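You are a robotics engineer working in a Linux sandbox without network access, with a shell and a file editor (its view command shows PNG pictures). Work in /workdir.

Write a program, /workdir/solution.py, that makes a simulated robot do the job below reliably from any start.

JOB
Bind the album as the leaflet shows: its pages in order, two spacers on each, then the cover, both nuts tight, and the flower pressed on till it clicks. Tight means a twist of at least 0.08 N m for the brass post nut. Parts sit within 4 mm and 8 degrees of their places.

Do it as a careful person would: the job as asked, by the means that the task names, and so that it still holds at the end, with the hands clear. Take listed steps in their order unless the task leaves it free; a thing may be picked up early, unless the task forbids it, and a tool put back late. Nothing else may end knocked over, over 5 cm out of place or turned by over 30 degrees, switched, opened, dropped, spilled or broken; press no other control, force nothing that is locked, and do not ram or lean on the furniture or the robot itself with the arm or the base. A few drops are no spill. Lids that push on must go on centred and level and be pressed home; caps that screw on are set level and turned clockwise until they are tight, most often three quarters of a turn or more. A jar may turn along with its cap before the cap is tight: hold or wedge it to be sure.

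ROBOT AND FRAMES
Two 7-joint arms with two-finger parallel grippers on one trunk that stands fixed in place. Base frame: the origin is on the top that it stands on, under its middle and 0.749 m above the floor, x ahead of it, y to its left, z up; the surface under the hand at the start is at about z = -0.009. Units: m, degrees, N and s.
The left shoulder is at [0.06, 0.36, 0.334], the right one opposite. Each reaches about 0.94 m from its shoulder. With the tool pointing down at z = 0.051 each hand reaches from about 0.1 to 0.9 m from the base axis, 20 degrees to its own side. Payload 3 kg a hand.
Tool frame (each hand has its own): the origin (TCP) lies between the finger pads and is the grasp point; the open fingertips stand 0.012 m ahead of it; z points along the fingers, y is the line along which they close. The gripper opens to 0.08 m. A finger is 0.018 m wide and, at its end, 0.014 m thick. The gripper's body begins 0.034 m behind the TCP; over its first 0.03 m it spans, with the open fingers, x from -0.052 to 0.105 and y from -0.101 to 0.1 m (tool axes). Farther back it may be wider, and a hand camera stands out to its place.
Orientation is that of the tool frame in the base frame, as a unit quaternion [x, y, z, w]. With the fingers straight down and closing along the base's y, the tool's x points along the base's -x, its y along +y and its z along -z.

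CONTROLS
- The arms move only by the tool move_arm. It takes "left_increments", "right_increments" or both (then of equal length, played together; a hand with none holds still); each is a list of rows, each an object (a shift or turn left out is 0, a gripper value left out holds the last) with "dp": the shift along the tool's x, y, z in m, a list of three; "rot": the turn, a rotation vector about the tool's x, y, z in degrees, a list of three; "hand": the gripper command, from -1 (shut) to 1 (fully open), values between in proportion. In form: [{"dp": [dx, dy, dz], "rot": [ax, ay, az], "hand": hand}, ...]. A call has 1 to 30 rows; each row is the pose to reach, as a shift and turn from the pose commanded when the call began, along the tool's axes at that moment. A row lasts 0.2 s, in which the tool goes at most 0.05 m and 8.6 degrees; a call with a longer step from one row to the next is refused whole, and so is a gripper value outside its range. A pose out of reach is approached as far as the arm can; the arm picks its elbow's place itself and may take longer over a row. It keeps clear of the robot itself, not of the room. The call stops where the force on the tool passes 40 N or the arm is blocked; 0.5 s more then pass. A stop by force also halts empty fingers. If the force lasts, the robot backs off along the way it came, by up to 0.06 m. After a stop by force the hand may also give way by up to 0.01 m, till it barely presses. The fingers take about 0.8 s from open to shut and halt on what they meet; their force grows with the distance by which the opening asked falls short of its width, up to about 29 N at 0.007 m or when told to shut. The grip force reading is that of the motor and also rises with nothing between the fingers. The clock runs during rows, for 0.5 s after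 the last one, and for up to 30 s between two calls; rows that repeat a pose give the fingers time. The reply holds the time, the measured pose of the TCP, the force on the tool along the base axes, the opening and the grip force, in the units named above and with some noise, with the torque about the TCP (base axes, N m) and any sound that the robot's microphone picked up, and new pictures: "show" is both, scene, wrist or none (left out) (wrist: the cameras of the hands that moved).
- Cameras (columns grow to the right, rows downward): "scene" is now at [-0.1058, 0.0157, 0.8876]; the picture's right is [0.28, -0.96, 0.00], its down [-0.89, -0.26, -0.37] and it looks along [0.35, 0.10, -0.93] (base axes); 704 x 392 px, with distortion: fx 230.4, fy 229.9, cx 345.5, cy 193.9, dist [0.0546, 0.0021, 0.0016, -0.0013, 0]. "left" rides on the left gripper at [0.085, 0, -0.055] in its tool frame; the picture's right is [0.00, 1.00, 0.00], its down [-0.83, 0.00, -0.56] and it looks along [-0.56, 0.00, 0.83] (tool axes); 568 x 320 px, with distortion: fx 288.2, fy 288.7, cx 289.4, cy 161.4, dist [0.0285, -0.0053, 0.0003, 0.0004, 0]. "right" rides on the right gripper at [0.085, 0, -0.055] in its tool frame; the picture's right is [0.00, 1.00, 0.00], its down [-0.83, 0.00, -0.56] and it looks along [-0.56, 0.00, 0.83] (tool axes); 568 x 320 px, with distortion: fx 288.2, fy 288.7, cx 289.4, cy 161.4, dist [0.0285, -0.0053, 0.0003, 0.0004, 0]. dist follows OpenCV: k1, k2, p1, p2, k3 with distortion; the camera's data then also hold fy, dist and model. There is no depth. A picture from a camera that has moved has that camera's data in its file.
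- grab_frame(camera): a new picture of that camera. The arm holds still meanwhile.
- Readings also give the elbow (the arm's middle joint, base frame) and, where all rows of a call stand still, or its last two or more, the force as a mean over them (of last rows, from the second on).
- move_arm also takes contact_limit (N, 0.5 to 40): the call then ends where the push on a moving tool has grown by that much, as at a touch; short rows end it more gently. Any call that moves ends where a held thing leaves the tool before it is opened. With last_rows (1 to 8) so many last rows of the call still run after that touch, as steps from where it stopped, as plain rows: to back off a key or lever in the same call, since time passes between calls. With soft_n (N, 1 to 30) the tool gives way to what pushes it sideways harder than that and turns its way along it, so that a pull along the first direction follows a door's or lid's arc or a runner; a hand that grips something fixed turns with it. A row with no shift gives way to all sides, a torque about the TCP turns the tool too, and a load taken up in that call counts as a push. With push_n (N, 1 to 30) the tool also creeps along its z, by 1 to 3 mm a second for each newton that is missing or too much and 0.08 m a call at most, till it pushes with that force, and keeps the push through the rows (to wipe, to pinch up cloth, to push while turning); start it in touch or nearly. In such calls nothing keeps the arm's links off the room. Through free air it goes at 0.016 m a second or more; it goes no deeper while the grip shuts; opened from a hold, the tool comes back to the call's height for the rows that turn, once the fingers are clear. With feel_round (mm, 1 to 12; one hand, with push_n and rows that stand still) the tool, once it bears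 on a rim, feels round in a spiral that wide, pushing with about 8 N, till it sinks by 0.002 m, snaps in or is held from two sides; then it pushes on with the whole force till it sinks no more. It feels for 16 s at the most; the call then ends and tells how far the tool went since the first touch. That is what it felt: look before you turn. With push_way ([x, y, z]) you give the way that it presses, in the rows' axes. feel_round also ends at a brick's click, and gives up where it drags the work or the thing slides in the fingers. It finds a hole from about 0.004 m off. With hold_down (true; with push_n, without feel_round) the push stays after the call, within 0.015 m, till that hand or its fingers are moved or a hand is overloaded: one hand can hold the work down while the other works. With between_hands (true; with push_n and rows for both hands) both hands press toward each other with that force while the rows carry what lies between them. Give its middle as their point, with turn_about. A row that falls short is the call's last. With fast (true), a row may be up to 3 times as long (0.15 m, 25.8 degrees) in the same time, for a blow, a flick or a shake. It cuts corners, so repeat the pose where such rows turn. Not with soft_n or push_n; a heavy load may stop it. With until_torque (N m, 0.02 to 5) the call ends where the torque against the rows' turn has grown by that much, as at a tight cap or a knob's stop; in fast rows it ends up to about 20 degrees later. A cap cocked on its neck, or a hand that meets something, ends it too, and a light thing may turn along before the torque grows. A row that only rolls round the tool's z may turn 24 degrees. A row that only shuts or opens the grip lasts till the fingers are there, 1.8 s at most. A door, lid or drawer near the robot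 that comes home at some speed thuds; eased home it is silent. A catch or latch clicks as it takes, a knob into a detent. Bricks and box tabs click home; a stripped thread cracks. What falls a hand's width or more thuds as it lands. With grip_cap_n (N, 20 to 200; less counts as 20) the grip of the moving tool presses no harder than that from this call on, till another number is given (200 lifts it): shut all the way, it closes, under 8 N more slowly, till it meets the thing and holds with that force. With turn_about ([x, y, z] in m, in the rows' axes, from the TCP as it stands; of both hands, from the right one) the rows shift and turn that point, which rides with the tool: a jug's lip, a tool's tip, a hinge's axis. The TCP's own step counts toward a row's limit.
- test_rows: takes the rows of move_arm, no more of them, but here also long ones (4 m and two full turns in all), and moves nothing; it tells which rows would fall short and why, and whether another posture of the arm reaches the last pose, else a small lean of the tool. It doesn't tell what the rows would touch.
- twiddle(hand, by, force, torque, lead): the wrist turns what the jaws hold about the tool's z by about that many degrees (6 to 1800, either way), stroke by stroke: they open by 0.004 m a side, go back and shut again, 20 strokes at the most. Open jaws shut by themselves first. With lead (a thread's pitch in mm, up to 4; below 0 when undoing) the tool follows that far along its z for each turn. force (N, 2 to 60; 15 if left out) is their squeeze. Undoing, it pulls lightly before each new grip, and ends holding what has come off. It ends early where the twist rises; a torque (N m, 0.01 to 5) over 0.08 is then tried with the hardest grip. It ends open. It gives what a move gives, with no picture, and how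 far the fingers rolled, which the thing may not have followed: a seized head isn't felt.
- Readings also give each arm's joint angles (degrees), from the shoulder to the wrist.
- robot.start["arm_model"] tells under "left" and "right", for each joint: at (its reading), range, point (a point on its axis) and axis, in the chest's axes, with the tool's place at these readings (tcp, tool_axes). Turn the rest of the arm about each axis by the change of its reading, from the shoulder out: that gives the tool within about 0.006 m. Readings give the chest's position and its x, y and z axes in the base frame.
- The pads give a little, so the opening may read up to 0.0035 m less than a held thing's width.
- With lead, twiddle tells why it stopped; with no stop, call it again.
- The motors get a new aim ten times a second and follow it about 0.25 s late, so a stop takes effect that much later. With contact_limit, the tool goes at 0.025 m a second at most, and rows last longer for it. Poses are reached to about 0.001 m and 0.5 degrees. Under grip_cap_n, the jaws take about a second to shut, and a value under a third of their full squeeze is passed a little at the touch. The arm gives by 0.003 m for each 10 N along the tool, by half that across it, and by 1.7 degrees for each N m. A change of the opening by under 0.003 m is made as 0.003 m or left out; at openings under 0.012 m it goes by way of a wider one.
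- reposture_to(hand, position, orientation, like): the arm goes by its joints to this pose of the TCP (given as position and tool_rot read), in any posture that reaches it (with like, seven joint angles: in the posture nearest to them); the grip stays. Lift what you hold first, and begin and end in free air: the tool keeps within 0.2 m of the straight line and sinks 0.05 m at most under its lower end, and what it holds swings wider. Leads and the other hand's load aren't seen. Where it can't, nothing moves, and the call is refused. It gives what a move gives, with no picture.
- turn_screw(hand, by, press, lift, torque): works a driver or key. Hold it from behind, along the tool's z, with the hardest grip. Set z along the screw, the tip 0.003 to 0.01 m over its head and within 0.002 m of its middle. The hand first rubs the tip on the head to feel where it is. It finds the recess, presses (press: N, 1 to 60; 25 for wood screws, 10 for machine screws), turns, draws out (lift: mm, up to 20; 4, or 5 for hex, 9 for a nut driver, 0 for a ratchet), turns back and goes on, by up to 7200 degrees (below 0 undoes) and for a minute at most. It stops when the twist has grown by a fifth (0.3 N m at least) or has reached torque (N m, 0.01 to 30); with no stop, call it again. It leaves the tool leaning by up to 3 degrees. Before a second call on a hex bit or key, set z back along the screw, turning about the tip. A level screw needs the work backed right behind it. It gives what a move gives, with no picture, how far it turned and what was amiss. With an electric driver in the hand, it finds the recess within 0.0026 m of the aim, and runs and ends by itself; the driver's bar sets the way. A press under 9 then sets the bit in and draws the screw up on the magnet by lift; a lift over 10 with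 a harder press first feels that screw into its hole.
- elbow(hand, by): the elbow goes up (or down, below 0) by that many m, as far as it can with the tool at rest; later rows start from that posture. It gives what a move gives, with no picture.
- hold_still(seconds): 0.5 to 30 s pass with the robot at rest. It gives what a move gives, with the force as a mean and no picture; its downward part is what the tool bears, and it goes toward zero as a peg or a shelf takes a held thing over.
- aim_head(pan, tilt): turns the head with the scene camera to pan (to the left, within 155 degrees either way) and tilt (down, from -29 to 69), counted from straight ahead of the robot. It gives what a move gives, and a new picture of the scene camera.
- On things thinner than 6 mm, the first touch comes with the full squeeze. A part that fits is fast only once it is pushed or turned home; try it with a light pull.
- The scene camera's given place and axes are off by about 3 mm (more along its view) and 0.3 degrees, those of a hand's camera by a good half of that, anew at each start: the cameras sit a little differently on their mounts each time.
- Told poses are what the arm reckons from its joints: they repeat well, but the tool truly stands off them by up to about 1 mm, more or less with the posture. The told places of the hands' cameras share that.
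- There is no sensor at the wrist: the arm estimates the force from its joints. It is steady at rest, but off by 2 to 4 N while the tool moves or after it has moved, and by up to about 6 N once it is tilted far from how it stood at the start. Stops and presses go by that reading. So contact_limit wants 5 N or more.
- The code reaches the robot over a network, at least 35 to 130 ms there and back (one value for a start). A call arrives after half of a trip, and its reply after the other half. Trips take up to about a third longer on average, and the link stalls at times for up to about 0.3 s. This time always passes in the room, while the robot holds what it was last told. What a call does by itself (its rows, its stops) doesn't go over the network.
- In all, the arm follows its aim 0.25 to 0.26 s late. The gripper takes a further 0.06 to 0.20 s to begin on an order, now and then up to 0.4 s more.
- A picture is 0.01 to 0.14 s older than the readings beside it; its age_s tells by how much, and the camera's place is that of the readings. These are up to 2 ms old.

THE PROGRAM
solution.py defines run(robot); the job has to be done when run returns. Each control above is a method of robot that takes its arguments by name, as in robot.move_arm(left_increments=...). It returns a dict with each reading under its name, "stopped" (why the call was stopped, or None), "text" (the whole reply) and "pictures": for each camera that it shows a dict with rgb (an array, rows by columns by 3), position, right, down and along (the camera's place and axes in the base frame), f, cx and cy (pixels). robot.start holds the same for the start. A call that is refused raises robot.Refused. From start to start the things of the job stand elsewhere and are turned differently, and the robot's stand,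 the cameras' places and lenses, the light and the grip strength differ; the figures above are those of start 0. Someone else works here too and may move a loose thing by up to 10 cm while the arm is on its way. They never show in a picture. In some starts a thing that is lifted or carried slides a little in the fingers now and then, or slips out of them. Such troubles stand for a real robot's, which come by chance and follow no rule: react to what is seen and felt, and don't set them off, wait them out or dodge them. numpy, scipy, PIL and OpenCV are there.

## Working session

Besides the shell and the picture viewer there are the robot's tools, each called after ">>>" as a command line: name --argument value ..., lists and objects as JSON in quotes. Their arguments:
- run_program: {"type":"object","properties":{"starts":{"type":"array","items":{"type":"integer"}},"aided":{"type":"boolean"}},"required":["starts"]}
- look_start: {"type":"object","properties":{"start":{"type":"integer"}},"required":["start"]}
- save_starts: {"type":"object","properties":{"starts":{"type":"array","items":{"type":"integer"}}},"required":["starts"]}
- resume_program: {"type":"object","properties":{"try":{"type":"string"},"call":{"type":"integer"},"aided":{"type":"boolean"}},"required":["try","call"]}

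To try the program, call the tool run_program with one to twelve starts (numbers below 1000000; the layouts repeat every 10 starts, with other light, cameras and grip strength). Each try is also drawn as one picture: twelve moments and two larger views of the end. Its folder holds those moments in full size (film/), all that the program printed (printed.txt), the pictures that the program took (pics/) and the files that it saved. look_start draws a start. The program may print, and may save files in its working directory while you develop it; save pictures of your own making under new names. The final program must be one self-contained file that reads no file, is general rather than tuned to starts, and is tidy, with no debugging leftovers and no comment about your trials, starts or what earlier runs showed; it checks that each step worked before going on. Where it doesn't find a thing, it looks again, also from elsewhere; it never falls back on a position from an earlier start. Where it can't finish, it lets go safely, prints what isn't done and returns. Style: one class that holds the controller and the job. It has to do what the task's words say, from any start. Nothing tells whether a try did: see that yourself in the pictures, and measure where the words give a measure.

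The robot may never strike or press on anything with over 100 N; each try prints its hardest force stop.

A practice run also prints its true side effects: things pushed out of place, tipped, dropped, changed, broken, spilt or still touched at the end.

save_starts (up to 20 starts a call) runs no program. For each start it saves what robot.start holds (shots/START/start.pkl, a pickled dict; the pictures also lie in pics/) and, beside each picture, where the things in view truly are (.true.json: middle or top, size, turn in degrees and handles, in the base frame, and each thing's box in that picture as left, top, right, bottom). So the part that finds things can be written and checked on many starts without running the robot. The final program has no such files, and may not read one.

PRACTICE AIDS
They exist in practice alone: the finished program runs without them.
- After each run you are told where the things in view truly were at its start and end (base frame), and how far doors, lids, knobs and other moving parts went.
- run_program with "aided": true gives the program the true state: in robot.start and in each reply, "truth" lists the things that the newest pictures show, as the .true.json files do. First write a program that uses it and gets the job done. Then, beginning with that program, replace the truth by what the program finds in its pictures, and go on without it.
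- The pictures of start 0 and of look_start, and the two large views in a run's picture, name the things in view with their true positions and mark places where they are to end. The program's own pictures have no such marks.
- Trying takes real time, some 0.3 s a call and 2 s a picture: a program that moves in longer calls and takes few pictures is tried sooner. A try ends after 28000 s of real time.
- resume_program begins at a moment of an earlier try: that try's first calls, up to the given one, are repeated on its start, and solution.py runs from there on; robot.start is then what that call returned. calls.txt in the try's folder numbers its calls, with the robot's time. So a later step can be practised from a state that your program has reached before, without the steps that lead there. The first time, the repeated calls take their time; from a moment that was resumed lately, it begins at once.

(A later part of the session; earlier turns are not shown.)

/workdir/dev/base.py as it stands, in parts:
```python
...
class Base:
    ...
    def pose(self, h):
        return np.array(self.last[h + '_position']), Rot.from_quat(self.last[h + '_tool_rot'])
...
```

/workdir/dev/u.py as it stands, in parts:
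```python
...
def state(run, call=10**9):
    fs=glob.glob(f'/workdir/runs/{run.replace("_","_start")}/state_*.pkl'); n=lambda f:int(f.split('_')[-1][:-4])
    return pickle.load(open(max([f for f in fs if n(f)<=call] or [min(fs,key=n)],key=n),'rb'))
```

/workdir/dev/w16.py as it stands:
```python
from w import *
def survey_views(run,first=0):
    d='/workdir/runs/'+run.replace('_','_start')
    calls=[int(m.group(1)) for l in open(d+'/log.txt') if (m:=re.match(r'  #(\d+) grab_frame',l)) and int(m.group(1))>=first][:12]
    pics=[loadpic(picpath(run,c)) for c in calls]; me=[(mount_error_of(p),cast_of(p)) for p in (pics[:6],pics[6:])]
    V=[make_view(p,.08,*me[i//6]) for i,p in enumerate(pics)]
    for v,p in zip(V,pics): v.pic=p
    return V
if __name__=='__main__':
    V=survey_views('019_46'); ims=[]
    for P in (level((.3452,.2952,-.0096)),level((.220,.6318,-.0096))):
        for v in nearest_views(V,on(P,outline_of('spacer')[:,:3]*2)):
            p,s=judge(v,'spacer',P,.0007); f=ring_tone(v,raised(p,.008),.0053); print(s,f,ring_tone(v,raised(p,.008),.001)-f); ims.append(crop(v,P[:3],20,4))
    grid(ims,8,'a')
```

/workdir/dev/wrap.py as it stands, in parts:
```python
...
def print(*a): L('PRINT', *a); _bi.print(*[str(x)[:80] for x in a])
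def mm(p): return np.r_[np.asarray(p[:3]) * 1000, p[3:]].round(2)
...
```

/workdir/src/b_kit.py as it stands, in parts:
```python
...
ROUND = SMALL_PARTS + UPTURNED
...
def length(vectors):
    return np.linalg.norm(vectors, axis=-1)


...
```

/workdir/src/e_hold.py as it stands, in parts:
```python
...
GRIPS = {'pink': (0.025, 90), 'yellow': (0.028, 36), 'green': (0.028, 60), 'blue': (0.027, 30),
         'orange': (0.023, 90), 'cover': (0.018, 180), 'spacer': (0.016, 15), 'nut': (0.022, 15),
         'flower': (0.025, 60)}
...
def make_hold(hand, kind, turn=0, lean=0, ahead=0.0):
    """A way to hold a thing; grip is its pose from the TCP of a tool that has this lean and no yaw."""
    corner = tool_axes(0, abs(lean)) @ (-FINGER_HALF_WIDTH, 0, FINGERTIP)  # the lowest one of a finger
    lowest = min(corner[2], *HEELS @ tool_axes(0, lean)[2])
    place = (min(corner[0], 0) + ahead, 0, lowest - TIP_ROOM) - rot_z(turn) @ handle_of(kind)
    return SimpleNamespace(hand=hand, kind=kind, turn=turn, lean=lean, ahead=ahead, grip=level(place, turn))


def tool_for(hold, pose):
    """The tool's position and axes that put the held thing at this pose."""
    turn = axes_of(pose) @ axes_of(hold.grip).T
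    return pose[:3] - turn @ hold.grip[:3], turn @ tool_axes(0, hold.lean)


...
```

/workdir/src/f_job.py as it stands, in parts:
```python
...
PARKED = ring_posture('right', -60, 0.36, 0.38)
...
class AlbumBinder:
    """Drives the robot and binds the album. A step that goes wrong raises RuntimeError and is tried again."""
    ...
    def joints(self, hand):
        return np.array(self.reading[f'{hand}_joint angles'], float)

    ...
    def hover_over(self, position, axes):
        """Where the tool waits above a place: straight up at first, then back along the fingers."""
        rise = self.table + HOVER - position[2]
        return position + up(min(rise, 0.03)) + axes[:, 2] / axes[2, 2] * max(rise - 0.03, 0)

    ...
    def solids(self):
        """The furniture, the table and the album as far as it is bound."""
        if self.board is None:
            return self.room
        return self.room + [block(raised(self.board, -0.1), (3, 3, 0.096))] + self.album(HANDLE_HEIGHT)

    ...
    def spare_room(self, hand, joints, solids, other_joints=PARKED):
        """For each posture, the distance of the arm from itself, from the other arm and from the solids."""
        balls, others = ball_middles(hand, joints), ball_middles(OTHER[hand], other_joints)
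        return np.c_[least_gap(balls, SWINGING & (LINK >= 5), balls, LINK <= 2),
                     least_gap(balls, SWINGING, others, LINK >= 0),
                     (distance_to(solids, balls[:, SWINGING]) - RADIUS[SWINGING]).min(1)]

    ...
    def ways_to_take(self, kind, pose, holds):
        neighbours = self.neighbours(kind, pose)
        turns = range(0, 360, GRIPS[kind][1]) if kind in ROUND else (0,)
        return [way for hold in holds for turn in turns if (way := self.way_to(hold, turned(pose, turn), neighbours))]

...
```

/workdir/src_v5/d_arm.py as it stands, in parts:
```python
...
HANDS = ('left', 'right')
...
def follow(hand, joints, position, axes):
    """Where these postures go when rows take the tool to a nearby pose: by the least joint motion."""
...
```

>>> run_program --starts '[70,71,72,73,84,75,96,77,88,79,82,98]'

```text
start 70: the program ran to its end; ended at 1720 s after 959 calls; force stops 1, the hardest at 51 N; side effects: none; picture: runs/029_start70/film.png
truly, at the start (base frame, m): pink album page middle [0.278, 0.577, -0.002], turned 65.0 degrees; brown spacer middle [0.421, -0.13, -0.003], turned -53.0 degrees; yellow album page middle [0.06, 0.2, -0.002], turned -101.0 degrees; brown spacer middle [0.14, 0.038, -0.003], turned -141.0 degrees; brown spacer middle [0.378, 0.125, -0.003], turned 160.0 degrees; green album page middle [0.327, -0.25, -0.002], turned -69.0 degrees; brown spacer middle [0.467, -0.258, -0.003], turned -125.0 degrees; brown spacer middle [0.278, -0.091, -0.003], turned -110.0 degrees; blue album page middle [0.045, 0.534, -0.002], turned -39.0 degrees; brown spacer middle [0.541, -0.113, -0.003], turned 91.0 degrees; brown spacer middle [0.176, -0.023, -0.003], turned -68.0 degrees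; orange album page middle [0.331, 0.295, -0.002], turned 100.0 degrees; brown spacer middle [0.124, -0.103, -0.003], turned -141.0 degrees; brown spacer middle [0.202, -0.288, -0.003], turned 111.0 degrees; teal front cover middle [0.367, -0.029, -0.002], turned 85.0 degrees; brass post nut middle [0.225, -0.165, -0.002], turned 142.0 degrees
truly, at the end (base frame, m): pink album page middle [0.256, 0.135, 0.007], turned -85.0 degrees; yellow album page middle [0.256, 0.135, 0.017], turned -83.0 degrees; green album page middle [0.257, 0.135, 0.027], turned -83.0 degrees; blue album page middle [0.257, 0.135, 0.037], turned -83.0 degrees; orange album page middle [0.257, 0.135, 0.047], turned -83.0 degrees; teal front cover middle [0.258, 0.135, 0.058], turned -82.0 degrees; brass post nut middle [0.224, 0.183, 0.063], turned 5.0 degrees; brass post nut middle [0.276, 0.189, 0.063], turned 24.0 degrees; white flower middle [0.244, 0.093, 0.06], turned -84.0 degrees; white glazed frame middle [0.333, -0.574, -0.001], turned -83.0 degrees; teal shadow case middle [0.361, -0.83, 0.023], turned -84.0 degrees
Trouble with the yellow page: the yellow slipped out of the fingers
Trouble with the yellow page: the yellow is no longer where it was
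Trouble with the far spacer on the yellow page: the spacer slipped out of the fi
Trouble with the flower: the flower slipped out of the fingers
The album is bound.

start 71: the program ran to its end; ended at 1410 s after 853 calls; force stops 0; side effects: none; picture: runs/029_start71/film.png
truly, at the start (base frame, m): pink album page middle [0.557, 0.224, 0.002], turned 154.0 degrees; yellow album page middle [0.369, 0.123, 0.002], turned -73.0 degrees; brown spacer middle [0.205, -0.224, 0.001], turned 19.0 degrees; green album page middle [0.463, -0.444, 0.002], turned 105.0 degrees; brown spacer middle [0.493, -0.331, 0.001], turned -4.0 degrees; blue album page middle [0.282, 0.328, 0.002], turned -62.0 degrees; orange album page middle [0.2, -0.021, 0.002], turned -2.0 degrees; teal front cover middle [0.371, -0.266, 0.002], turned -116.0 degrees; brass post nut middle [0.242, -0.31, 0.002], turned 106.0 degrees; brass post nut middle [0.165, -0.1, 0.002], turned -136.0 degrees; white flower middle [0.272, -0.464, 0.001], turned -106.0 degrees; album leaflet middle [0.582, -0.094, 0.129], turned -97.0 degrees; brass corner cap middle [0.33, -0.625, 0.002], turned -94.0 degrees; teal back board middle [0.343, -0.066, 0.034], turned -94.0 degrees
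truly, at the end (base frame, m): pink album page middle [0.342, -0.065, 0.011], turned -94.0 degrees; brown spacer middle [0.32, -0.012, 0.042], turned -18.0 degrees; yellow album page middle [0.343, -0.065, 0.021], turned -93.0 degrees; brown spacer middle [0.32, -0.012, 0.032], turned -160.0 degrees; green album page middle [0.343, -0.065, 0.031], turned -93.0 degrees; brown spacer middle [0.321, -0.011, 0.052], turned -154.0 degrees; blue album page middle [0.343, -0.065, 0.041], turned -94.0 degrees; brown spacer middle [0.372, -0.015, 0.032], turned 68.0 degrees; orange album page middle [0.343, -0.065, 0.051], turned -94.0 degrees; brown spacer middle [0.372, -0.015, 0.042], turned -36.0 degrees; teal front cover middle [0.342, -0.065, 0.062], turned -94.0 degrees; brass post nut middle [0.32, -0.012, 0.066], turned 65.0 degrees; brass post nut middle [0.372, -0.016, 0.066], turned -99.0 degrees; white flower middle [0.319, -0.103, 0.064], turned -31.0 degrees; brass corner cap middle [0.275, -0.621, 0.002], turned -94.0 degrees; brass corner cap middle [0.33, -0.625, 0.002], turned -94.0 degrees
Trouble with the near spacer on the yellow page: the spacer has slid in the fing
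The album is bound.

start 72: the program ran to its end; ended at 1550 s after 1036 calls; force stops 0; side effects: none; picture: runs/029_start72/film.png
truly, at the start (base frame, m): pink album page middle [0.419, 0.423, 0.001], turned -133.0 degrees; brown spacer middle [0.427, -0.118, 0.0], turned -143.0 degrees; yellow album page middle [0.252, 0.336, 0.001], turned 9.0 degrees; brown spacer middle [0.279, 0.036, 0.0], turned 86.0 degrees; brown spacer middle [0.246, -0.062, 0.0], turned 82.0 degrees; green album page middle [0.35, -0.273, 0.001], turned 141.0 degrees; brown spacer middle [0.134, 0.038, 0.0], turned -64.0 degrees; brown spacer middle [0.258, -0.157, 0.0], turned 113.0 degrees; blue album page middle [0.256, 0.47, 0.001], turned 90.0 degrees; brown spacer middle [0.166, 0.077, 0.0], turned -111.0 degrees; brown spacer middle [0.226, -0.028, 0.0], turned -66.0 degrees; orange album page middle [0.11, 0.179, 0.001], turned -126.0 degrees; brown spacer middle [0.463, -0.166, 0.0], turned 27.0 degrees; teal front cover middle [0.372, -0.012, 0.001], turned -83.0 degrees; brass post nut middle [0.338, -0.129, 0.001], turned 97.0 degrees; brass post nut middle [0.222, -0.208, 0.001], turned 45.0 degrees
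truly, at the end (base frame, m): pink album page middle [0.319, 0.171, 0.01], turned -88.0 degrees; yellow album page middle [0.319, 0.17, 0.02], turned -89.0 degrees; green album page middle [0.319, 0.171, 0.03], turned -89.0 degrees; blue album page middle [0.319, 0.171, 0.04], turned -89.0 degrees; orange album page middle [0.32, 0.171, 0.05], turned -88.0 degrees; teal front cover middle [0.372, -0.012, 0.001], turned -83.0 degrees; brass post nut middle [0.338, -0.129, 0.001], turned 97.0 degrees; brass post nut middle [0.222, -0.208, 0.001], turned 45.0 degrees; white flower middle [0.225, -0.267, 0.0], turned -166.0 degrees; teal back board middle [0.319, 0.17, 0.033], turned -89.0 degrees; teal shadow case middle [0.343, -0.8, 0.026], turned -89.0 degrees; white glazed frame middle [0.337, -0.542, 0.002], turned -88.0 degrees; album leaflet middle [0.565, 0.097, 0.128], turned -87.0 degrees
Trouble with the first look: the spacer slipped out of the fingers
Trouble with the yellow page: the yellow slipped out of the fingers
Trouble with the far spacer on the yellow page: the spacer has slid in the finge
Trouble with the near spacer on the orange page: the fingers did not get the spa
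Trouble with the near spacer on the orange page: no spacer is within reach
Trouble with the near spacer on the orange page: no spacer is within reach
Trouble with the near spacer on the orange page: no spacer is within reach
Trouble with the near spacer on the orange page: no spacer is within reach
Trouble with the near spacer on the orange page: the left arm was stopped on its
Trouble with the near spacer on the orange page: the left arm was stopped on its
Trouble with the near spacer on the orange page: the left arm was stopped on its
Trouble with the near spacer on the orange page: the left arm was stopped on its
Trouble with the near spacer on the orange page: the left arm was stopped on its
Trouble with clearing the hands: the left arm was stopped on its way
Trouble with clearing the hands: the left arm was stopped on its way
Trouble with clearing the hands: the left arm was stopped on its way
Trouble with clearing the hands: the left arm was stopped on its way
Trouble with clearing the hands: the left arm was stopped on its way
Trouble with clearing the hands: the left arm was stopped on its way
Trouble with clearing the hands: the left arm was stopped on its way
Trouble with clearing the hands: the left arm was stopped on its way
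Trouble with clearing the hands: the left arm was stopped on its way
Trouble with clearing the hands: the left arm was stopped on its way
Not done: the near spacer on the orange page, the cover, the far nut, the near n

start 73: the program ran to its end; ended at 1493 s after 832 calls; force stops 0; side effects: none; picture: runs/029_start73/film.png
truly, at the start (base frame, m): pink album page middle [0.495, 0.648, -0.003], turned 13.0 degrees; yellow album page middle [0.239, 0.438, -0.003], turned 19.0 degrees; brown spacer middle [0.091, 0.117, -0.004], turned 53.0 degrees; green album page middle [0.401, -0.19, -0.003], turned 13.0 degrees; brown spacer middle [0.259, -0.106, -0.004], turned -160.0 degrees; blue album page middle [0.303, 0.666, -0.003], turned 18.0 degrees; orange album page middle [0.445, 0.448, -0.003], turned -93.0 degrees; brown spacer middle [0.227, -0.062, -0.004], turned 66.0 degrees; brown spacer middle [0.438, 0.163, -0.004], turned -104.0 degrees; teal front cover middle [0.354, 0.063, -0.002], turned 61.0 degrees; brass post nut middle [0.209, -0.126, -0.002], turned 34.0 degrees; brass post nut middle [0.257, -0.171, -0.002], turned 96.0 degrees; white flower middle [0.149, -0.251, -0.003], turned -100.0 degrees; album leaflet middle [0.595, 0.229, 0.125], turned -94.0 degrees; teal back board middle [0.341, 0.248, 0.03], turned -96.0 degrees
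truly, at the end (base frame, m): pink album page middle [0.343, 0.249, 0.006], turned -96.0 degrees; yellow album page middle [0.342, 0.248, 0.016], turned -96.0 degrees; green album page middle [0.343, 0.249, 0.026], turned -96.0 degrees; blue album page middle [0.342, 0.249, 0.036], turned -96.0 degrees; orange album page middle [0.342, 0.249, 0.047], turned -96.0 degrees; teal front cover middle [0.343, 0.249, 0.057], turned -95.0 degrees; brass post nut middle [0.321, 0.304, 0.062], turned 97.0 degrees; brass post nut middle [0.373, 0.298, 0.062], turned 8.0 degrees; white flower middle [0.32, 0.211, 0.06], turned -157.0 degrees; teal shadow case middle [0.232, -0.715, 0.022], turned -96.0 degrees; shadow box leaflet middle [0.475, -0.743, 0.125], turned -96.0 degrees; white glazed frame middle [0.261, -0.459, -0.002], turned -95.0 degrees
The album is bound.

start 84: the program ran to its end; ended at 1740 s after 1013 calls; force stops 0; side effects: none; picture: runs/029_start84/film.png
truly, at the start (base frame, m): pink album page middle [0.521, 0.648, 0.003], turned -137.0 degrees; brown spacer middle [0.376, 0.374, 0.002], turned 11.0 degrees; yellow album page middle [0.201, 0.418, 0.003], turned -133.0 degrees; green album page middle [0.537, -0.149, 0.003], turned 161.0 degrees; orange album page middle [0.341, 0.494, 0.003], turned -88.0 degrees; teal front cover middle [0.392, 0.031, 0.004], turned -81.0 degrees; brass post nut middle [0.136, -0.179, 0.004], turned 79.0 degrees; brass post nut middle [0.184, 0.302, 0.004], turned 5.0 degrees; white flower middle [0.34, -0.249, 0.003], turned 49.0 degrees; album leaflet middle [0.612, 0.297, 0.131], turned -87.0 degrees; teal back board middle [0.351, 0.243, 0.036], turned -90.0 degrees
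truly, at the end (base frame, m): pink album page middle [0.351, 0.243, 0.012], turned -90.0 degrees; yellow album page middle [0.351, 0.243, 0.022], turned -90.0 degrees; green album page middle [0.351, 0.244, 0.032], turned -90.0 degrees; blue album page middle [0.352, 0.243, 0.043], turned -89.0 degrees; orange album page middle [0.352, 0.244, 0.053], turned -89.0 degrees; teal front cover middle [0.353, 0.243, 0.063], turned -89.0 degrees; brass post nut middle [0.377, 0.295, 0.068], turned 82.0 degrees; brass post nut middle [0.325, 0.295, 0.068], turned -32.0 degrees; white flower middle [0.333, 0.203, 0.066], turned 31.0 degrees; teal shadow case middle [0.353, -0.727, 0.029], turned -90.0 degrees; white glazed frame middle [0.353, -0.469, 0.004], turned -89.0 degrees
Trouble with the yellow page: the yellow slipped out of the fingers
Trouble with the yellow page: the yellow slipped out of the fingers
Trouble with the yellow page: the fingers did not get the yellow
Trouble with the far spacer on the yellow page: the spacer is no longer where it
The album is bound.

start 75: the program ran to its end; ended at 1847 s after 1108 calls; force stops 0; side effects: none; picture: runs/029_start75/film.png
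truly, at the start (base frame, m): pink album page middle [0.451, 0.35, -0.004], turned 75.0 degrees; yellow album page middle [0.284, 0.134, -0.004], turned -85.0 degrees; brown spacer middle [0.1, -0.035, -0.005], turned 95.0 degrees; green album page middle [0.434, -0.38, -0.004], turned 105.0 degrees; blue album page middle [0.261, 0.414, -0.004], turned 33.0 degrees; brown spacer middle [0.178, -0.206, -0.005], turned 160.0 degrees; brown spacer middle [0.211, -0.109, -0.005], turned 148.0 degrees; orange album page middle [0.419, 0.132, -0.004], turned -92.0 degrees; teal front cover middle [0.203, -0.01, -0.004], turned 1.0 degrees; brass post nut middle [0.373, -0.277, -0.004], turned 84.0 degrees; white flower middle [0.391, -0.23, -0.005], turned -155.0 degrees; album leaflet middle [0.599, -0.077, 0.123], turned -91.0 degrees; teal back board middle [0.347, -0.047, 0.028], turned -91.0 degrees
truly, at the end (base frame, m): pink album page middle [0.348, -0.046, 0.005], turned -90.0 degrees; yellow album page middle [0.348, -0.046, 0.015], turned -90.0 degrees; green album page middle [0.348, -0.046, 0.025], turned -90.0 degrees; blue album page middle [0.349, -0.046, 0.035], turned -89.0 degrees; teal front cover middle [0.347, -0.046, 0.055], turned -90.0 degrees; brass post nut middle [0.321, 0.006, 0.06], turned -104.0 degrees; brass post nut middle [0.373, 0.006, 0.06], turned -165.0 degrees; white flower middle [0.327, -0.086, 0.058], turned 29.0 degrees; oak ink caddy middle [0.246, 0.699, 0.002], turned -91.0 degrees; yellow ink refill middle [0.124, 0.699, 0.021], turned -91.0 degrees; blue ink refill middle [0.123, 0.635, 0.021], turned -86.0 degrees; brass corner cap middle [0.257, -0.604, -0.004], turned -91.0 degrees; pink ink refill middle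 [0.124, 0.763, 0.021], turned -96.0 degrees; brass corner cap middle [0.312, -0.604, -0.004], turned -91.0 degrees; white glazed frame middle [0.34, -0.759, -0.003], turned -90.0 degrees; brass corner cap middle [0.367, -0.605, -0.004], turned -91.0 degrees
Trouble with the first look: the spacer is no longer where it was
Trouble with the near spacer on the green page: the spacer has slid in the finge
Trouble with the far nut: the nut slipped out of the fingers
Trouble with the far nut: the upturned nut is no longer where it was
Trouble with the far nut: the upturned nut is no longer where it was
Trouble with the near nut: no nut is within reach
Trouble with the near nut: the upturned nut is no longer where it was
The album is bound.

start 96: the program ran to its end; ended at 1368 s after 829 calls; force stops 0; side effects: none; picture: runs/029_start96/film.png
truly, at the start (base frame, m): pink album page middle [0.414, 0.601, 0.004], turned -153.0 degrees; brown spacer middle [0.384, 0.331, 0.003], turned -46.0 degrees; brown spacer middle [0.137, 0.28, 0.003], turned -66.0 degrees; brown spacer middle [0.295, 0.293, 0.003], turned -97.0 degrees; brown spacer middle [0.344, 0.124, 0.003], turned -153.0 degrees; green album page middle [0.421, -0.052, 0.004], turned 177.0 degrees; brown spacer middle [0.345, 0.296, 0.003], turned 135.0 degrees; brown spacer middle [0.303, 0.527, 0.003], turned -56.0 degrees; brown spacer middle [0.299, 0.093, 0.003], turned -163.0 degrees; brown spacer middle [0.447, 0.43, 0.003], turned 45.0 degrees; orange album page middle [0.207, 0.606, 0.004], turned 3.0 degrees; brown spacer middle [0.231, 0.323, 0.003], turned -29.0 degrees; brown spacer middle [0.262, 0.199, 0.003], turned 20.0 degrees; teal front cover middle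 [0.429, 0.228, 0.004], turned -87.0 degrees; brass post nut middle [0.162, 0.004, 0.004], turned 67.0 degrees; brass post nut middle [0.561, 0.127, 0.004], turned 37.0 degrees
truly, at the end (base frame, m): pink album page middle [0.367, 0.434, 0.013], turned -91.0 degrees; yellow album page middle [0.367, 0.434, 0.023], turned -91.0 degrees; green album page middle [0.367, 0.435, 0.033], turned -92.0 degrees; blue album page middle [0.367, 0.435, 0.043], turned -92.0 degrees; orange album page middle [0.368, 0.434, 0.053], turned -90.0 degrees; teal front cover middle [0.367, 0.435, 0.064], turned -91.0 degrees; brass post nut middle [0.341, 0.487, 0.069], turned -151.0 degrees; brass post nut middle [0.393, 0.486, 0.069], turned -93.0 degrees; white flower middle [0.347, 0.395, 0.066], turned 28.0 degrees; long white divider middle [0.23, -0.783, 0.013], turned -92.0 degrees; short pink divider middle [0.264, -0.784, 0.013], turned -92.0 degrees; divider holder middle [0.281, -0.784, 0.004], turned -92.0 degrees; teal shadow case middle [0.341, -0.536, 0.029], turned -92.0 degrees
The album is bound.

start 77: the program ran to its end; ended at 1458 s after 831 calls; force stops 0; side effects: none; picture: runs/029_start77/film.png
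truly, at the start (base frame, m): pink album page middle [0.447, 0.544, 0.005], turned -55.0 degrees; brown spacer middle [0.427, 0.205, 0.004], turned 129.0 degrees; yellow album page middle [0.24, 0.326, 0.005], turned -170.0 degrees; green album page middle [0.412, -0.256, 0.005], turned -158.0 degrees; brown spacer middle [0.44, 0.123, 0.004], turned -132.0 degrees; orange album page middle [0.185, 0.151, 0.005], turned 105.0 degrees; teal front cover middle [0.371, -0.011, 0.005], turned -95.0 degrees; brass post nut middle [0.274, -0.038, 0.005], turned -18.0 degrees; brass post nut middle [0.255, -0.101, 0.005], turned -100.0 degrees; white flower middle [0.182, 0.047, 0.004], turned 36.0 degrees; album leaflet middle [0.591, 0.193, 0.132], turned -84.0 degrees; teal back board middle [0.325, 0.149, 0.037], turned -87.0 degrees
truly, at the end (base frame, m): pink album page middle [0.326, 0.151, 0.014], turned -87.0 degrees; yellow album page middle [0.327, 0.151, 0.024], turned -86.0 degrees; brown spacer middle [0.349, 0.204, 0.025], turned 102.0 degrees; green album page middle [0.325, 0.15, 0.034], turned -87.0 degrees; brown spacer middle [0.297, 0.2, 0.035], turned 120.0 degrees; blue album page middle [0.327, 0.15, 0.044], turned -86.0 degrees; orange album page middle [0.326, 0.151, 0.054], turned -87.0 degrees; brown spacer middle [0.349, 0.204, 0.045], turned 20.0 degrees; teal front cover middle [0.327, 0.15, 0.064], turned -86.0 degrees; brass post nut middle [0.349, 0.203, 0.069], turned 60.0 degrees; brass post nut middle [0.297, 0.2, 0.069], turned 107.0 degrees; white flower middle [0.31, 0.109, 0.067], turned -26.0 degrees; white glazed frame middle [0.368, -0.561, 0.006], turned -86.0 degrees; teal shadow case middle [0.383, -0.819, 0.03],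 turned -87.0 degrees
Trouble with the far spacer on the pink page: the spacer is no longer where it w
Trouble with the near spacer on the yellow page: the spacer has slid in the fing
Trouble with the flower: the flower has slid in the fingers
The album is bound.

start 88: the program ran to its end; ended at 1642 s after 932 calls; force stops 2, the hardest at 40 N; side effects: none; picture: runs/029_start88/film.png
truly, at the start (base frame, m): pink album page middle [0.482, 0.176, -0.005], turned 55.0 degrees; brown spacer middle [0.206, -0.283, -0.006], turned -86.0 degrees; brown spacer middle [0.32, -0.032, -0.006], turned 70.0 degrees; yellow album page middle [0.072, -0.156, -0.005], turned 3.0 degrees; brown spacer middle [0.454, -0.084, -0.006], turned -22.0 degrees; brown spacer middle [0.482, -0.16, -0.006], turned -119.0 degrees; green album page middle [0.383, -0.48, -0.005], turned 155.0 degrees; brown spacer middle [0.211, -0.241, -0.006], turned -176.0 degrees; blue album page middle [0.259, 0.082, -0.005], turned 1.0 degrees; brown spacer middle [0.242, -0.38, -0.006], turned 147.0 degrees; orange album page middle [0.279, 0.288, -0.005], turned 153.0 degrees; brown spacer middle [0.23, -0.199, -0.006], turned -166.0 degrees; brown spacer middle [0.49, -0.209, -0.006], turned 86.0 degrees; teal front cover middle [0.36, -0.328, -0.004], turned -9.0 degrees; white flower middle [0.393, -0.624, -0.005], turned -59.0 degrees; album leaflet middle [0.615, -0.165, 0.123], turned -88.0 degrees
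truly, at the end (base frame, m): pink album page middle [0.342, -0.153, 0.004], turned -88.0 degrees; yellow album page middle [0.342, -0.152, 0.014], turned -88.0 degrees; green album page middle [0.342, -0.152, 0.024], turned -88.0 degrees; blue album page middle [0.343, -0.152, 0.034], turned -88.0 degrees; orange album page middle [0.343, -0.152, 0.044], turned -87.0 degrees; teal front cover middle [0.343, -0.152, 0.055], turned -88.0 degrees; brass post nut middle [0.367, -0.099, 0.06], turned -48.0 degrees; brass post nut middle [0.315, -0.101, 0.06], turned -2.0 degrees; white flower middle [0.325, -0.193, 0.057], turned 155.0 degrees; ink caddy leaflet middle [0.417, 0.821, 0.123], turned -88.0 degrees; brass corner cap middle [0.277, -0.713, -0.004], turned -88.0 degrees; brass corner cap middle [0.332, -0.711, -0.004], turned -88.0 degrees; brass corner cap middle [0.387, -0.709, -0.004], turned -88.0 degrees; brass corner cap middle [0.442, -0.707, -0.004], turned -88.0 degrees; white glazed frame middle [0.367, -0.864, -0.004], turned -87.0 degrees
Trouble with the near spacer on the pink page: the spacer is no longer where it 
Trouble with the near spacer on the blue page: the spacer slipped out of the fin
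The album is bound.

start 79: the program ran to its end; ended at 1778 s after 1041 calls; force stops 2, the hardest at 40 N; side effects: none; picture: runs/029_start79/film.png
truly, at the start (base frame, m): pink album page middle [0.487, 0.185, -0.001], turned -21.0 degrees; brown spacer middle [0.252, 0.048, -0.002], turned 8.0 degrees; brown spacer middle [0.274, -0.439, -0.002], turned -12.0 degrees; yellow album page middle [0.13, -0.061, -0.001], turned 1.0 degrees; brown spacer middle [0.178, -0.228, -0.002], turned 123.0 degrees; brown spacer middle [0.231, -0.298, -0.002], turned 153.0 degrees; green album page middle [0.549, -0.513, -0.001], turned 72.0 degrees; brown spacer middle [0.311, -0.29, -0.002], turned 136.0 degrees; brown spacer middle [0.363, -0.519, -0.002], turned 175.0 degrees; blue album page middle [0.199, 0.12, -0.001], turned -169.0 degrees; orange album page middle [0.368, 0.017, -0.001], turned 73.0 degrees; brown spacer middle [0.231, -0.11, -0.002], turned -74.0 degrees; brown spacer middle [0.414, -0.155, -0.002], turned 172.0 degrees; teal front cover middle [0.392, -0.357, -0.001], turned -88.0 degrees; brass post nut middle [0.276, -0.351, -0.001], turned 29.0 degrees; brass post nut middle [0.505, -0.379, -0.001], turned -111.0 degrees
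truly, at the end (base frame, m): pink album page middle [0.322, -0.176, 0.008], turned -86.0 degrees; yellow album page middle [0.323, -0.177, 0.018], turned -86.0 degrees; green album page middle [0.323, -0.177, 0.028], turned -86.0 degrees; blue album page middle [0.324, -0.176, 0.038], turned -86.0 degrees; orange album page middle [0.324, -0.176, 0.048], turned -86.0 degrees; teal front cover middle [0.324, -0.176, 0.058], turned -85.0 degrees; brass post nut middle [0.293, -0.126, 0.063], turned 159.0 degrees; brass post nut middle [0.345, -0.123, 0.063], turned -94.0 degrees; white flower middle [0.307, -0.218, 0.061], turned -89.0 degrees; ink caddy leaflet middle [0.367, 0.799, 0.126], turned -86.0 degrees; brass corner cap middle [0.274, -0.738, -0.001], turned -86.0 degrees; brass corner cap middle [0.329, -0.735, -0.001], turned -86.0 degrees; brass corner cap middle [0.384, -0.731, -0.001], turned -86.0 degrees; brass corner cap middle [0.439, -0.727, -0.001], turned -86.0 degrees
Trouble with the pink page: the pink slipped out of the fingers
Trouble with the far spacer on the pink page: the spacer is no longer where it w
Trouble with the near spacer on the blue page: the spacer slipped out of the fin
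Trouble with the far spacer on the orange page: the spacer slipped out of the fi
The album is bound.

start 82: the program ran to its end; ended at 1374 s after 775 calls; force stops 2, the hardest at 40 N; side effects: none; picture: runs/029_start82/film.png
truly, at the start (base frame, m): pink album page middle [0.419, 0.423, 0.005], turned -133.0 degrees; yellow album page middle [0.252, 0.336, 0.005], turned 9.0 degrees; green album page middle [0.351, -0.273, 0.005], turned 141.0 degrees; blue album page middle [0.256, 0.47, 0.005], turned 90.0 degrees; orange album page middle [0.11, 0.179, 0.005], turned -126.0 degrees; teal front cover middle [0.372, -0.012, 0.005], turned -83.0 degrees; brass post nut middle [0.338, -0.129, 0.005], turned 97.0 degrees; brass post nut middle [0.222, -0.208, 0.005], turned 45.0 degrees; white flower middle [0.225, -0.267, 0.004], turned -166.0 degrees; album leaflet middle [0.565, 0.097, 0.132], turned -87.0 degrees; teal back board middle [0.318, 0.17, 0.037], turned -89.0 degrees
truly, at the end (base frame, m): pink album page middle [0.319, 0.171, 0.013], turned -88.0 degrees; yellow album page middle [0.319, 0.171, 0.023], turned -88.0 degrees; green album page middle [0.321, 0.171, 0.034], turned -88.0 degrees; blue album page middle [0.32, 0.171, 0.044], turned -87.0 degrees; orange album page middle [0.32, 0.171, 0.054], turned -87.0 degrees; teal front cover middle [0.321, 0.171, 0.064], turned -87.0 degrees; brass post nut middle [0.344, 0.223, 0.069], turned -139.0 degrees; brass post nut middle [0.292, 0.222, 0.069], turned 109.0 degrees; white flower middle [0.304, 0.13, 0.067], turned -149.0 degrees; teal shadow case middle [0.343, -0.8, 0.03], turned -89.0 degrees; white glazed frame middle [0.337, -0.542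, 0.005], turned -88.0 degrees
Trouble with the flower: it is not in its place
The album is bound.

start 98: the program ran to its end; ended at 1790 s after 1090 calls; force stops 1, the hardest at 40 N; side effects: none; picture: runs/029_start98/film.png
truly, at the start (base frame, m): pink album page middle [0.482, 0.176, 0.004], turned 55.0 degrees; brown spacer middle [0.206, -0.283, 0.003], turned -86.0 degrees; yellow album page middle [0.072, -0.156, 0.004], turned 3.0 degrees; brown spacer middle [0.482, -0.16, 0.003], turned -119.0 degrees; green album page middle [0.383, -0.48, 0.004], turned 155.0 degrees; brown spacer middle [0.211, -0.241, 0.003], turned -176.0 degrees; blue album page middle [0.259, 0.082, 0.004], turned 1.0 degrees; brown spacer middle [0.242, -0.38, 0.003], turned 147.0 degrees; orange album page middle [0.279, 0.288, 0.004], turned 153.0 degrees; brown spacer middle [0.49, -0.209, 0.003], turned 86.0 degrees; teal front cover middle [0.36, -0.328, 0.004], turned -9.0 degrees; brass post nut middle [0.273, -0.556, 0.004], turned -175.0 degrees; white flower middle [0.393, -0.624, 0.003], turned -59.0 degrees; album leaflet middle [0.615, -0.165, 0.131], turned -88.0 degrees; teal back board middle [0.342, -0.152, 0.036], turned -88.0 degrees
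truly, at the end (base frame, m): pink album page middle [0.343, -0.152, 0.013], turned -88.0 degrees; yellow album page middle [0.344, -0.152, 0.023], turned -88.0 degrees; green album page middle [0.344, -0.152, 0.033], turned -88.0 degrees; blue album page middle [0.344, -0.152, 0.043], turned -87.0 degrees; orange album page middle [0.345, -0.152, 0.053], turned -87.0 degrees; teal front cover middle [0.345, -0.152, 0.064], turned -86.0 degrees; brass post nut middle [0.367, -0.1, 0.069], turned -55.0 degrees; brass post nut middle [0.315, -0.101, 0.069], turned 176.0 degrees; white flower middle [0.328, -0.194, 0.066], turned 89.0 degrees; ink caddy leaflet middle [0.417, 0.821, 0.131], turned -88.0 degrees; brass corner cap middle [0.277, -0.713, 0.004], turned -88.0 degrees; brass corner cap middle [0.332, -0.711, 0.004], turned -88.0 degrees; brass corner cap middle [0.387, -0.709, 0.004], turned -88.0 degrees; brass corner cap middle [0.442, -0.707, 0.004], turned -88.0 degrees; white glazed frame middle [0.367, -0.864, 0.005], turned -87.0 degrees
Trouble with the pink page: the pink slipped out of the fingers
Trouble with the yellow page: the yellow is no longer where it was
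Trouble with the far spacer on the yellow page: the spacer has slid in the finge
Trouble with the flower: it does not go on the stud
The album is bound.
```

```bash
cd /workdir; cp -r src src_v6; grep -n "PRINT\|^PICK.*lean [45]\|FEEL_FOR\|^SURVEY beg" runs/029_start72/log.txt | sed -n 7,26p | cut -c1-140; n=$(grep "^PICK.*spacer.*lean [45]" runs/029_start72/log.txt | head -1 | sed 's/.*call //; s/ .*//'); W=210 ./lg 029_72 $n $((n+17)); grep "thing spacer" runs/029_start72/log.txt | tail -4
```

```text
1117:PICK left spacer turn 0 lean 56 [ 70.09 -13.83  -4.65 345.     0.     0.  ] cost 3.02 [call 684 t 1046.6 cpu 314]
1135:PRINT Trouble with the near spacer on the orange page: the fingers did not get the spacer
1137:SURVEY begins
1176:PRINT Trouble with the near spacer on the orange page: no spacer is within reach
1178:FEEL_FOR_SPACER [call 731 t 1112.1 cpu 375]
1252:SURVEY begins
1295:PRINT Trouble with the near spacer on the orange page: no spacer is within reach
1297:SURVEY begins
1339:PRINT Trouble with the near spacer on the orange page: no spacer is within reach
1341:SURVEY begins
1384:PRINT Trouble with the near spacer on the orange page: no spacer is within reach
1386:FEEL_FOR_SPACER [call 912 t 1442.0 cpu 490]
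1407:PRINT Trouble with the near spacer on the orange page: the left arm was stopped on its way
1411:SURVEY begins
1419:PRINT Trouble with the near spacer on the orange page: the left arm was stopped on its way
1423:SURVEY begins
1431:PRINT Trouble with the near spacer on the orange page: the left arm was stopped on its way
1435:FEEL_FOR_SPACER [call 952 t 1503.4 cpu 495]
1441:PRINT Trouble with the near spacer on the orange page: the left arm was stopped on its way
1445:SURVEY begins
 #684 grab_frame right
 fit spacer [ 343.69 223.27 47.35 -113.61 0. 0. ] d [ 0.28 0.14 0. -0. 0. 0. ] sup 0.87/0.83 vis 1.00 med 0.80
ADD spacer [-52. -26. 52.] [call 684 t 1046.6 cpu 313]
PICK left spacer turn 0 lean 56 [ 70.09 -13.83 -4.65 345. 0. 0. ] cost 3.02 [call 684 t 1046.6 cpu 314]
 #685 rep right {} t 1050.2 [ 509. -344.1 340.2] F [1.2, -1.0, 0.2] T 0.07 gap 0.0255 q [ 2 -17 0 136 0 61 -181] 
 #686 rep right {} t 1055.2 [ 239.6 -671.2 380.1] F [0.8, 0.4, 0.0] T -0.2 gap 0.0255 q [-59 -36 -1 145 0 70 0] 
 #687 rep left {} t 1057.1 [483.9 513.3 340.5] F [0.4, 0.2, 0.2] T -0.02 gap 0.0263 q [-21 -17 1 136 0 61 1] 
 #688 rep left {} t 1059.7 [169.8 -41. 110.6] F [-2.2, -0.7, -0.1] T -0.07 gap 0.0263 q [ 37 26 23 126 28 74 27] 
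 #689 left {n: 1, hand: -0.4} t 1060.5 [170.2 -40.5 110.6] F [-2.3, -0.6, 0.0] T -0.07 gap 0.0263 q [ 37 26 23 127 28 74 27] 
 #690 grab_frame left
 fit spacer [ 72.91 -14.02 -4.65 345. 0. 0. ] d [ 2.82 -0.2 -0. 0. 0. 0. ] sup 1.00/1.00 vis 1.00 med 0.95
 #691 left {n: 5, dp: [-1.5, 0.6, 116.8]} t 1062.3 [ 76.8 -14.9 44.1] F [-1.6, 0.6, -0.7] T 0.17 gap 0.0263 q [ 41 31 27 137 35 58 24] 
 #692 grab_frame left
 fit spacer [ 73.85 -14.29 -4.65 345. 0. 0. ] d [ 0.95 -0.26 0. 0. 0. 0. ] sup 0.67/0.40 vis 1.00 med 0.24
 #693 left {cl: 9, n: 7, dp: [-23.6, -0.2, 13.6]} t 1064.5 [ 78.9 -16.1 15.8] F [-1.3, -0.8, 0.2] T 0.12 gap 0.0263 q [ 42 36 25 135 34 56 23] 
 #694 left {cl: 7, n: 10, dp: [-7.9, 0.4, 5.8]} t 1066.3 [ 79. -16.2 13.7] F [-1.6, -0.6, 1.2] T 0.1 gap 0.0263 q [ 42 36 25 134 34 55 23] STOP stopped in row 5 the force on the tool changed by as much as was a
 #695 left {n: 1, dp: [1.2, 0.5, -0.2]} t 1067.1 [ 79.1 -15.1 14.9] F [-2.2, -1.1, -0.5] T -0.05 gap 0.0263 q [ 42 36 25 135 34 55 23] 
 #696 left {n: 1, hand: -1.0} t 1068.3 [ 78.9 -15. 14.8] F [-1.3, -1.7, 0.1] T 0.0 gap 0.0 q [ 42 36 25 135 34 55 22] 
 #697 left {n: 1, hand: -0.3} t 1069.5 [ 78.9 -15. 14.7] F [-1.4, -1.7, 0.1] T 0.0 gap 0.026 q [ 42 36 25 135 34 55 22] 
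 #698 left {n: 3, dp: [24.9, -0.1, -16.8]} t 1070.7 [ 78.9 -14.6 45. ] F [-1.9, -1.1, -1.0] T -0.15 gap 0.026 q [ 41 31 27 137 35 58 24] 
 #699 left {n: 6, dp: [-0.3, -0.4, -117.6]} t 1072.7 [173.4 -40.7 110.9] F [-2.0, -1.3, -0.2] T -0.07 gap 0.026 q [ 36 27 23 126 28 74 27] 
PRINT Trouble with the near spacer on the orange page: the fingers did not get the spacer
ADD spacer [-52. -26. 52.] [call 699 t 1072.7 cpu 314]
SURVEY begins
 #700 rep left {} t 1074.7 [483. 206.2 169.7] F [-0.5, -2.1, 0.0] T -0.11 gap 0.026 q [ 20 0 0 147 0 33 27] 
 #701 rep left {} t 1077.7 [240.2 671.7 380.1] F [-0.1, 0.2, -0.3] T 0.03 gap 0.026 q [-58 -36 -2 145 -1 70 1] 
    thing spacer [ 70.09 -13.83  -4.7    0.     0.     0.  ] 0.88
    thing spacer [56.12  2.29 -4.6   0.    0.    0.  ] 0.82
    thing spacer [55.75  2.02 -4.51  0.    0.    0.  ] 0.83
    thing spacer [56.46  3.23 -4.51  0.    0.    0.  ] 0.82
```

```bash
cd /workdir/dev; cat > w47.py <<'E'
from w20 import *
for run,call,kind,P in (('029_72',684,'spacer',(.072,-.014)),('029_96',60,'spacer',(.137,.28)),('029_88',60,'nut',(.158,-.4)),('029_84',60,'spacer',(.325,.335)),('029_84',60,'yellow',(.2,.418)),('029_75',200,'spacer',(.168,-.406)),('029_73',60,'flower',(.149,-.251))):
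    d=AlbumBinder(R); vars(d).update(state(run,call+60)); d.joints=lambda h:PARKED
    t=min([t for t in d.things if t.kind==kind],key=lambda t:length(t.pose[:2]-P)); out=[]
    for lean,ahead in ((46,0),(46,.003),(52,0),(52,.002),(52,.004),(54,.002),(56,0),(56,.002)):
        turns=(0,) if kind in ROUND else range(0,360,GRIPS[kind][1])
        ws=d.ways_to_take(kind,t.pose,[make_hold(h,kind,tu,lean,ahead) for h in HANDS for tu in turns])
        if ws:
            w=min(ws,key=lambda w:w.cost); q=w.joints[None]; p,a=tool_for(w.hold,w.pose)
            for x in np.linspace(d.hover_over(p,a),p,4): q=follow(w.hold.hand,q,x,a)
            out.append(f"{lean}/{ahead*1000:.0f}:{w.hold.hand[0]}{w.cost:.2f}{(d.spare_room(w.hold.hand,q,d.solids())[0,[0,2]]*1000).round().astype(int)}")
    print(run,kind,mm(t.pose)[:2].round(),*out)
E
OMP_NUM_THREADS=1 python3 w47.py; cd ..; W=250 ./lg 029_72 920 940 | cut -c1-250 | tail -14
```

```text
029_72 spacer [56.  2.]
029_96 spacer [136. 280.] 52/0:l1.09[27 12] 52/2:l1.21[25 12] 52/4:l1.67[25 12] 54/2:l0.94[30 10] 56/0:l0.73[36 10] 56/2:l0.79[34 10]
029_88 nut [ 158. -401.] 56/0:r1.99[31 10] 56/2:r2.02[29 10]
029_84 spacer [324. 335.] 52/0:l3.87[96 12] 54/2:l3.91[96 10] 56/0:l3.41[115  10] 56/2:l3.58[96 10]
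029_84 yellow [201. 417.] 52/0:l0.85[31 14] 52/2:l0.98[29 14] 52/4:l1.10[27 14] 54/2:l0.76[33 12] 56/0:l0.55[40 12] 56/2:l0.61[38 12]
029_75 spacer [ 167. -405.] 52/0:r0.81[31 12] 52/2:r0.93[29 12] 52/4:r1.05[27 12] 54/2:r0.80[33 10] 56/0:r0.61[40 10] 56/2:r0.67[38 10]
029_73 flower [ 148. -253.] 46/0:r0.28[41 19] 46/3:r0.40[38 19] 52/0:r0.42[54 12] 52/2:r0.42[52 12] 52/4:r0.42[50 12] 54/2:r0.48[56 10] 56/0:r0.48[63 10] 56/2:r0.48[61 10]
 #930 left {n: 1, dp: [7.8, -0.4, -7.2]} t 1489.9 [158.3 282.2 24. ] F [-2.3, -0.5, -1.5] T -0.15 gap 0.0445 q [ 4 21 13 165 14 50 4] TEXT left hand out of reach, approached as far as the arm can: row 1 (row 1: the arm would meet the robots body; sho
 #931 REFUSED rep left [ 3. 15. 14. 166. 14. 54. 4.] [0.161 0.282 0.045] it found no way there; nothing moved
 #932 left {n: 1, dp: [15.9, -0.7, -14.0]} t 1490.8 [158.3 282.2 24. ] F [-2.4, -0.8, -1.7] T -0.15 gap 0.0445 q [ 4 21 13 165 14 50 4] TEXT left hand out of reach, approached as far as the arm can: row 1 (row 1: the arm would meet the robots body; s
PRINT Trouble with the near spacer on the orange page: the left arm was stopped on its way
 #933 left {n: 3, dp: [24.9, 0.0, -16.8]} t 1491.6 [158.3 282.2 24. ] F [-2.3, -0.4, -1.7] T -0.13 gap 0.0445 q [ 4 21 13 165 14 50 4] TEXT left hand out of reach, approached as far as the arm can: row 1 (row 1: the arm would meet the robots body; sh
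 #934 left {n: 7, dp: [24.9, 0.0, -117.9]} t 1492.4 [158.3 282.2 24. ] F [-2.4, -0.6, -1.7] T -0.14 gap 0.0445 q [ 4 21 13 165 14 50 4] TEXT left hand out of reach, approached as far as the arm can: row 1 (row 1: the arm would meet the robots body; s
ADD spacer [-52. -26. 52.] [call 934 t 1492.4 cpu 494]
SURVEY begins
 #935 left {n: 3, dp: [24.9, 0.0, -16.8]} t 1493.3 [158.3 282.2 24. ] F [-2.4, -0.7, -1.7] T -0.17 gap 0.0445 q [ 4 21 13 165 14 50 4] TEXT left hand out of reach, approached as far as the arm can: row 1 (row 1: the arm would meet the robots body; sh
 #936 left {n: 7, dp: [24.9, 0.0, -117.9]} t 1494.2 [158.3 282.2 24. ] F [-2.4, -0.6, -1.7] T -0.14 gap 0.0445 q [ 4 21 13 165 14 50 4] TEXT left hand out of reach, approached as far as the arm can: row 1 (row 1: the arm would meet the robots body; s
 #937 REFUSED rep left [ 7. 10. 29. 169. 32. 55. 6.] [0.118 0.213 0.064] it found no way there; nothing moved
 #938 REFUSED rep left [ 4. 19. 15. 166. 16. 50. 4.] [0.155 0.272 0.029] it found no way there; nothing moved
 #939 left {n: 1, dp: [6.3, -10.3, -0.2]} t 1495.4 [158.3 282.2 24. ] F [-2.6, -0.6, -1.7] T -0.14 gap 0.0445 q [ 4 21 13 165 14 50 4] TEXT left hand out of reach, approached as far as the arm can: row 1 (row 1: the arm would meet the robots body; sh
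 #940 REFUSED rep left [ 5. 18. 17. 166. 18. 51. 4.] [0.151 0.262 0.035] it found no way there; nothing moved
```

```bash
cd /workdir; cat > dev/w48.py <<'E'
import glob,re,sys
for f in sorted(glob.glob('/workdir/runs/02[269]_start*/log.txt')):
    cur=None
    for l in open(f):
        if m:=re.match(r'PICK \w+ (pink|yellow|green|blue|orange|cover) turn (\d+) lean (-?\d+) \[\s*(\S+)\s+(\S+)',l):
            cur=[f[14:25].replace('_start','_'),*m.groups()] if abs(int(m.group(3)))>=int(sys.argv[1]) else None; shut=False
        elif cur and l.startswith('  #') and 'gap' in l:
            shut|="'hand': -1.0" in l
            if shut: cur.append(('%.1f'%(float(re.search(r'gap (\S+)',l).group(1))*1000))+('R' if 'reposture' in l else '')+('!' if 'out of reach' in l else ''))
            elif 'out of reach' in l: cur.append('!')
        elif cur and l.startswith(('LET_GO','PRINT')): print(*cur,l[:5]=='PRINT' and l.split(':')[1].strip()[-30:] or ''); cur=None
E
python3 dev/w48.py 46; W=130 ./lg 029_72 917 927 | grep '#'
```

```text
022_50 blue 240 46 44.11 532.99 25.0 25.0 25.0 25.0R 25.0R 25.0 25.0 25.0 
022_54 yellow 216 52 202.02 419.01 ! 26.2 26.2 26.2 26.2R 26.2 26.0 26.0 
022_56 yellow 216 52 193.19 456. 26.0 26.0 26.0 26.0R 26.0 26.0 26.0 
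022_57 yellow 216 46 240.25 324.41 25.8 25.8 25.8 25.8R 25.8 25.9 25.9 
022_58 orange 180 46 279.4 287.12 21.1 21.1 21.1 21.1R 21.1 21.1 21.1 
022_64 yellow 216 52 200.55 416.97 ! ! ! ! 25.3 25.3 0.0 low slipped out of the fingers
022_64 yellow 216 52 209.31 424.29 25.9 25.9 25.9 25.9R 25.9 25.9 25.9 
022_66 yellow 288 52 195.16 455.05 ! ! ! ! 0.0 38.0 38.0 38.0 fingers did not get the yellow
022_66 yellow 216 52 183.79 465.24 25.8 25.8 25.8 25.8R 25.8 25.8 25.8 
026_60 blue 240 46 43.53 535.08 25.3 25.2 25.2 25.2R 25.2 25.2 25.3 
026_67 yellow 216 52 239.19 325.82 26.2 26.2 0.0 low slipped out of the fingers
026_74 yellow 216 52 200.43 417.82 ! ! 26.2 26.2 0.0 low slipped out of the fingers
026_74 yellow 216 52 209.25 429.5 26.2 26.2 26.2 26.2R 26.2 26.2 26.2 
026_76 yellow 216 52 195.19 453.63 26.0 26.0 26.0 26.0R 26.0 26.0 26.0 
029_70 yellow 288 52 58.87 200.44 26.1 26.1 26.1 0.0R low slipped out of the fingers
029_70 blue 240 46 43.36 533.62 25.1 25.1 25.1 25.1R 25.1R 25.1 25.1 25.1 
029_77 yellow 216 52 240.29 326.36 25.9 25.9 25.9 25.9R 25.9 25.9 25.9 
029_84 yellow 216 52 200.52 417.2 ! ! ! ! 25.5 25.5 0.0 low slipped out of the fingers
029_84 yellow 216 52 200.84 425.62 ! ! ! ! ! 25.5 25.5 0.0 low slipped out of the fingers
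029_84 yellow 216 46 204.8 436.02 ! ! ! ! ! ! 0.0 38.1 38.1 38.1 fingers did not get the yellow
029_84 yellow 252 52 182.57 433.66 ! 25.8 25.8 25.8 25.8R 25.8 25.8 25.8 
029_88 orange 180 46 278.61 287.52 21.0 21.0 21.0 21.0R 21.0 21.0 21.0 
029_96 yellow 216 52 193.78 455.64 25.8 25.8 25.8 25.8R 25.8 25.8 25.8 
 #917 left {cl: 9, n: 14, dp: [-23.7, -0.1, 50.4]} t 1472.6 [171.7 282.4 63.9] F [-1.1, -0.6, -0.9] T 0.14 gap 0.0451 q [ 3 11 13 
 #918 left {n: 1, dp: [-1.2, 0.0, -1.7]} t 1473.4 [173.5 282.4 63.7] F [-2.6, -0.9, -0.3] T 0.0 gap 0.0451 q [ 3 11 13 166 14 59 4
 #919 left {cl: 9, n: 12, dp: [-38.9, -0.2, 25.7]} t 1476.4 [173.7 282.7 17.4] F [-1.5, -1.3, -0.4] T 0.16 gap 0.0451 q [ 4 23 12 
 #920 left {cl: 7, n: 30, dp: [7.9, -0.5, 32.0]} t 1479.8 [161.5 282.1 13.1] F [-1.7, -0.5, -1.2] T -0.01 gap 0.0451 q [ 4 23 12 1
 #921 left {n: 1, dp: [11.5, 0.1, 14.9]} t 1480.7 [155.2 282.1 13.5] F [-1.8, 1.3, -1.3] T 0.2 gap 0.0451 q [ 4 23 13 165 14 47 4]
 #922 left {n: 1, dp: [-1.2, 0.0, -1.7]} t 1481.5 [156.8 282. 13.7] F [-1.9, 0.5, -0.9] T 0.13 gap 0.0451 q [ 4 23 12 165 14 48 4]
 #923 left {n: 1, dp: [0.2, 0.1, -0.7]} t 1482.2 [156.8 282. 13.7] F [-2.0, 0.5, -1.4] T 0.14 gap 0.0451 q [ 4 23 12 165 14 48 4] 
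 #924 left {n: 1, hand: -1.0} t 1483.6 [156.9 282. 13.7] F [-2.7, -0.2, 0.2] T 0.05 gap 0.0 q [ 4 23 12 165 14 48 4] 
 #925 left {n: 1, hand: 0.1} t 1484.8 [156.9 282. 13.7] F [-2.6, 0.1, 0.0] T 0.07 gap 0.0445 q [ 4 23 12 165 14 48 4] 
 #926 left {n: 4, dp: [24.9, 0.0, -16.8]} t 1485.8 [157.6 282.2 23.2] F [-2.0, -0.7, -0.5] T -0.12 gap 0.0445 q [ 4 21 13 165 14 4
 #927 left {n: 7, dp: [17.4, -0.2, -130.5]} t 1486.6 [158.3 282.2 24.1] F [-2.2, -0.6, -1.7] T -0.15 gap 0.0445 q [ 4 21 13 165 14
```

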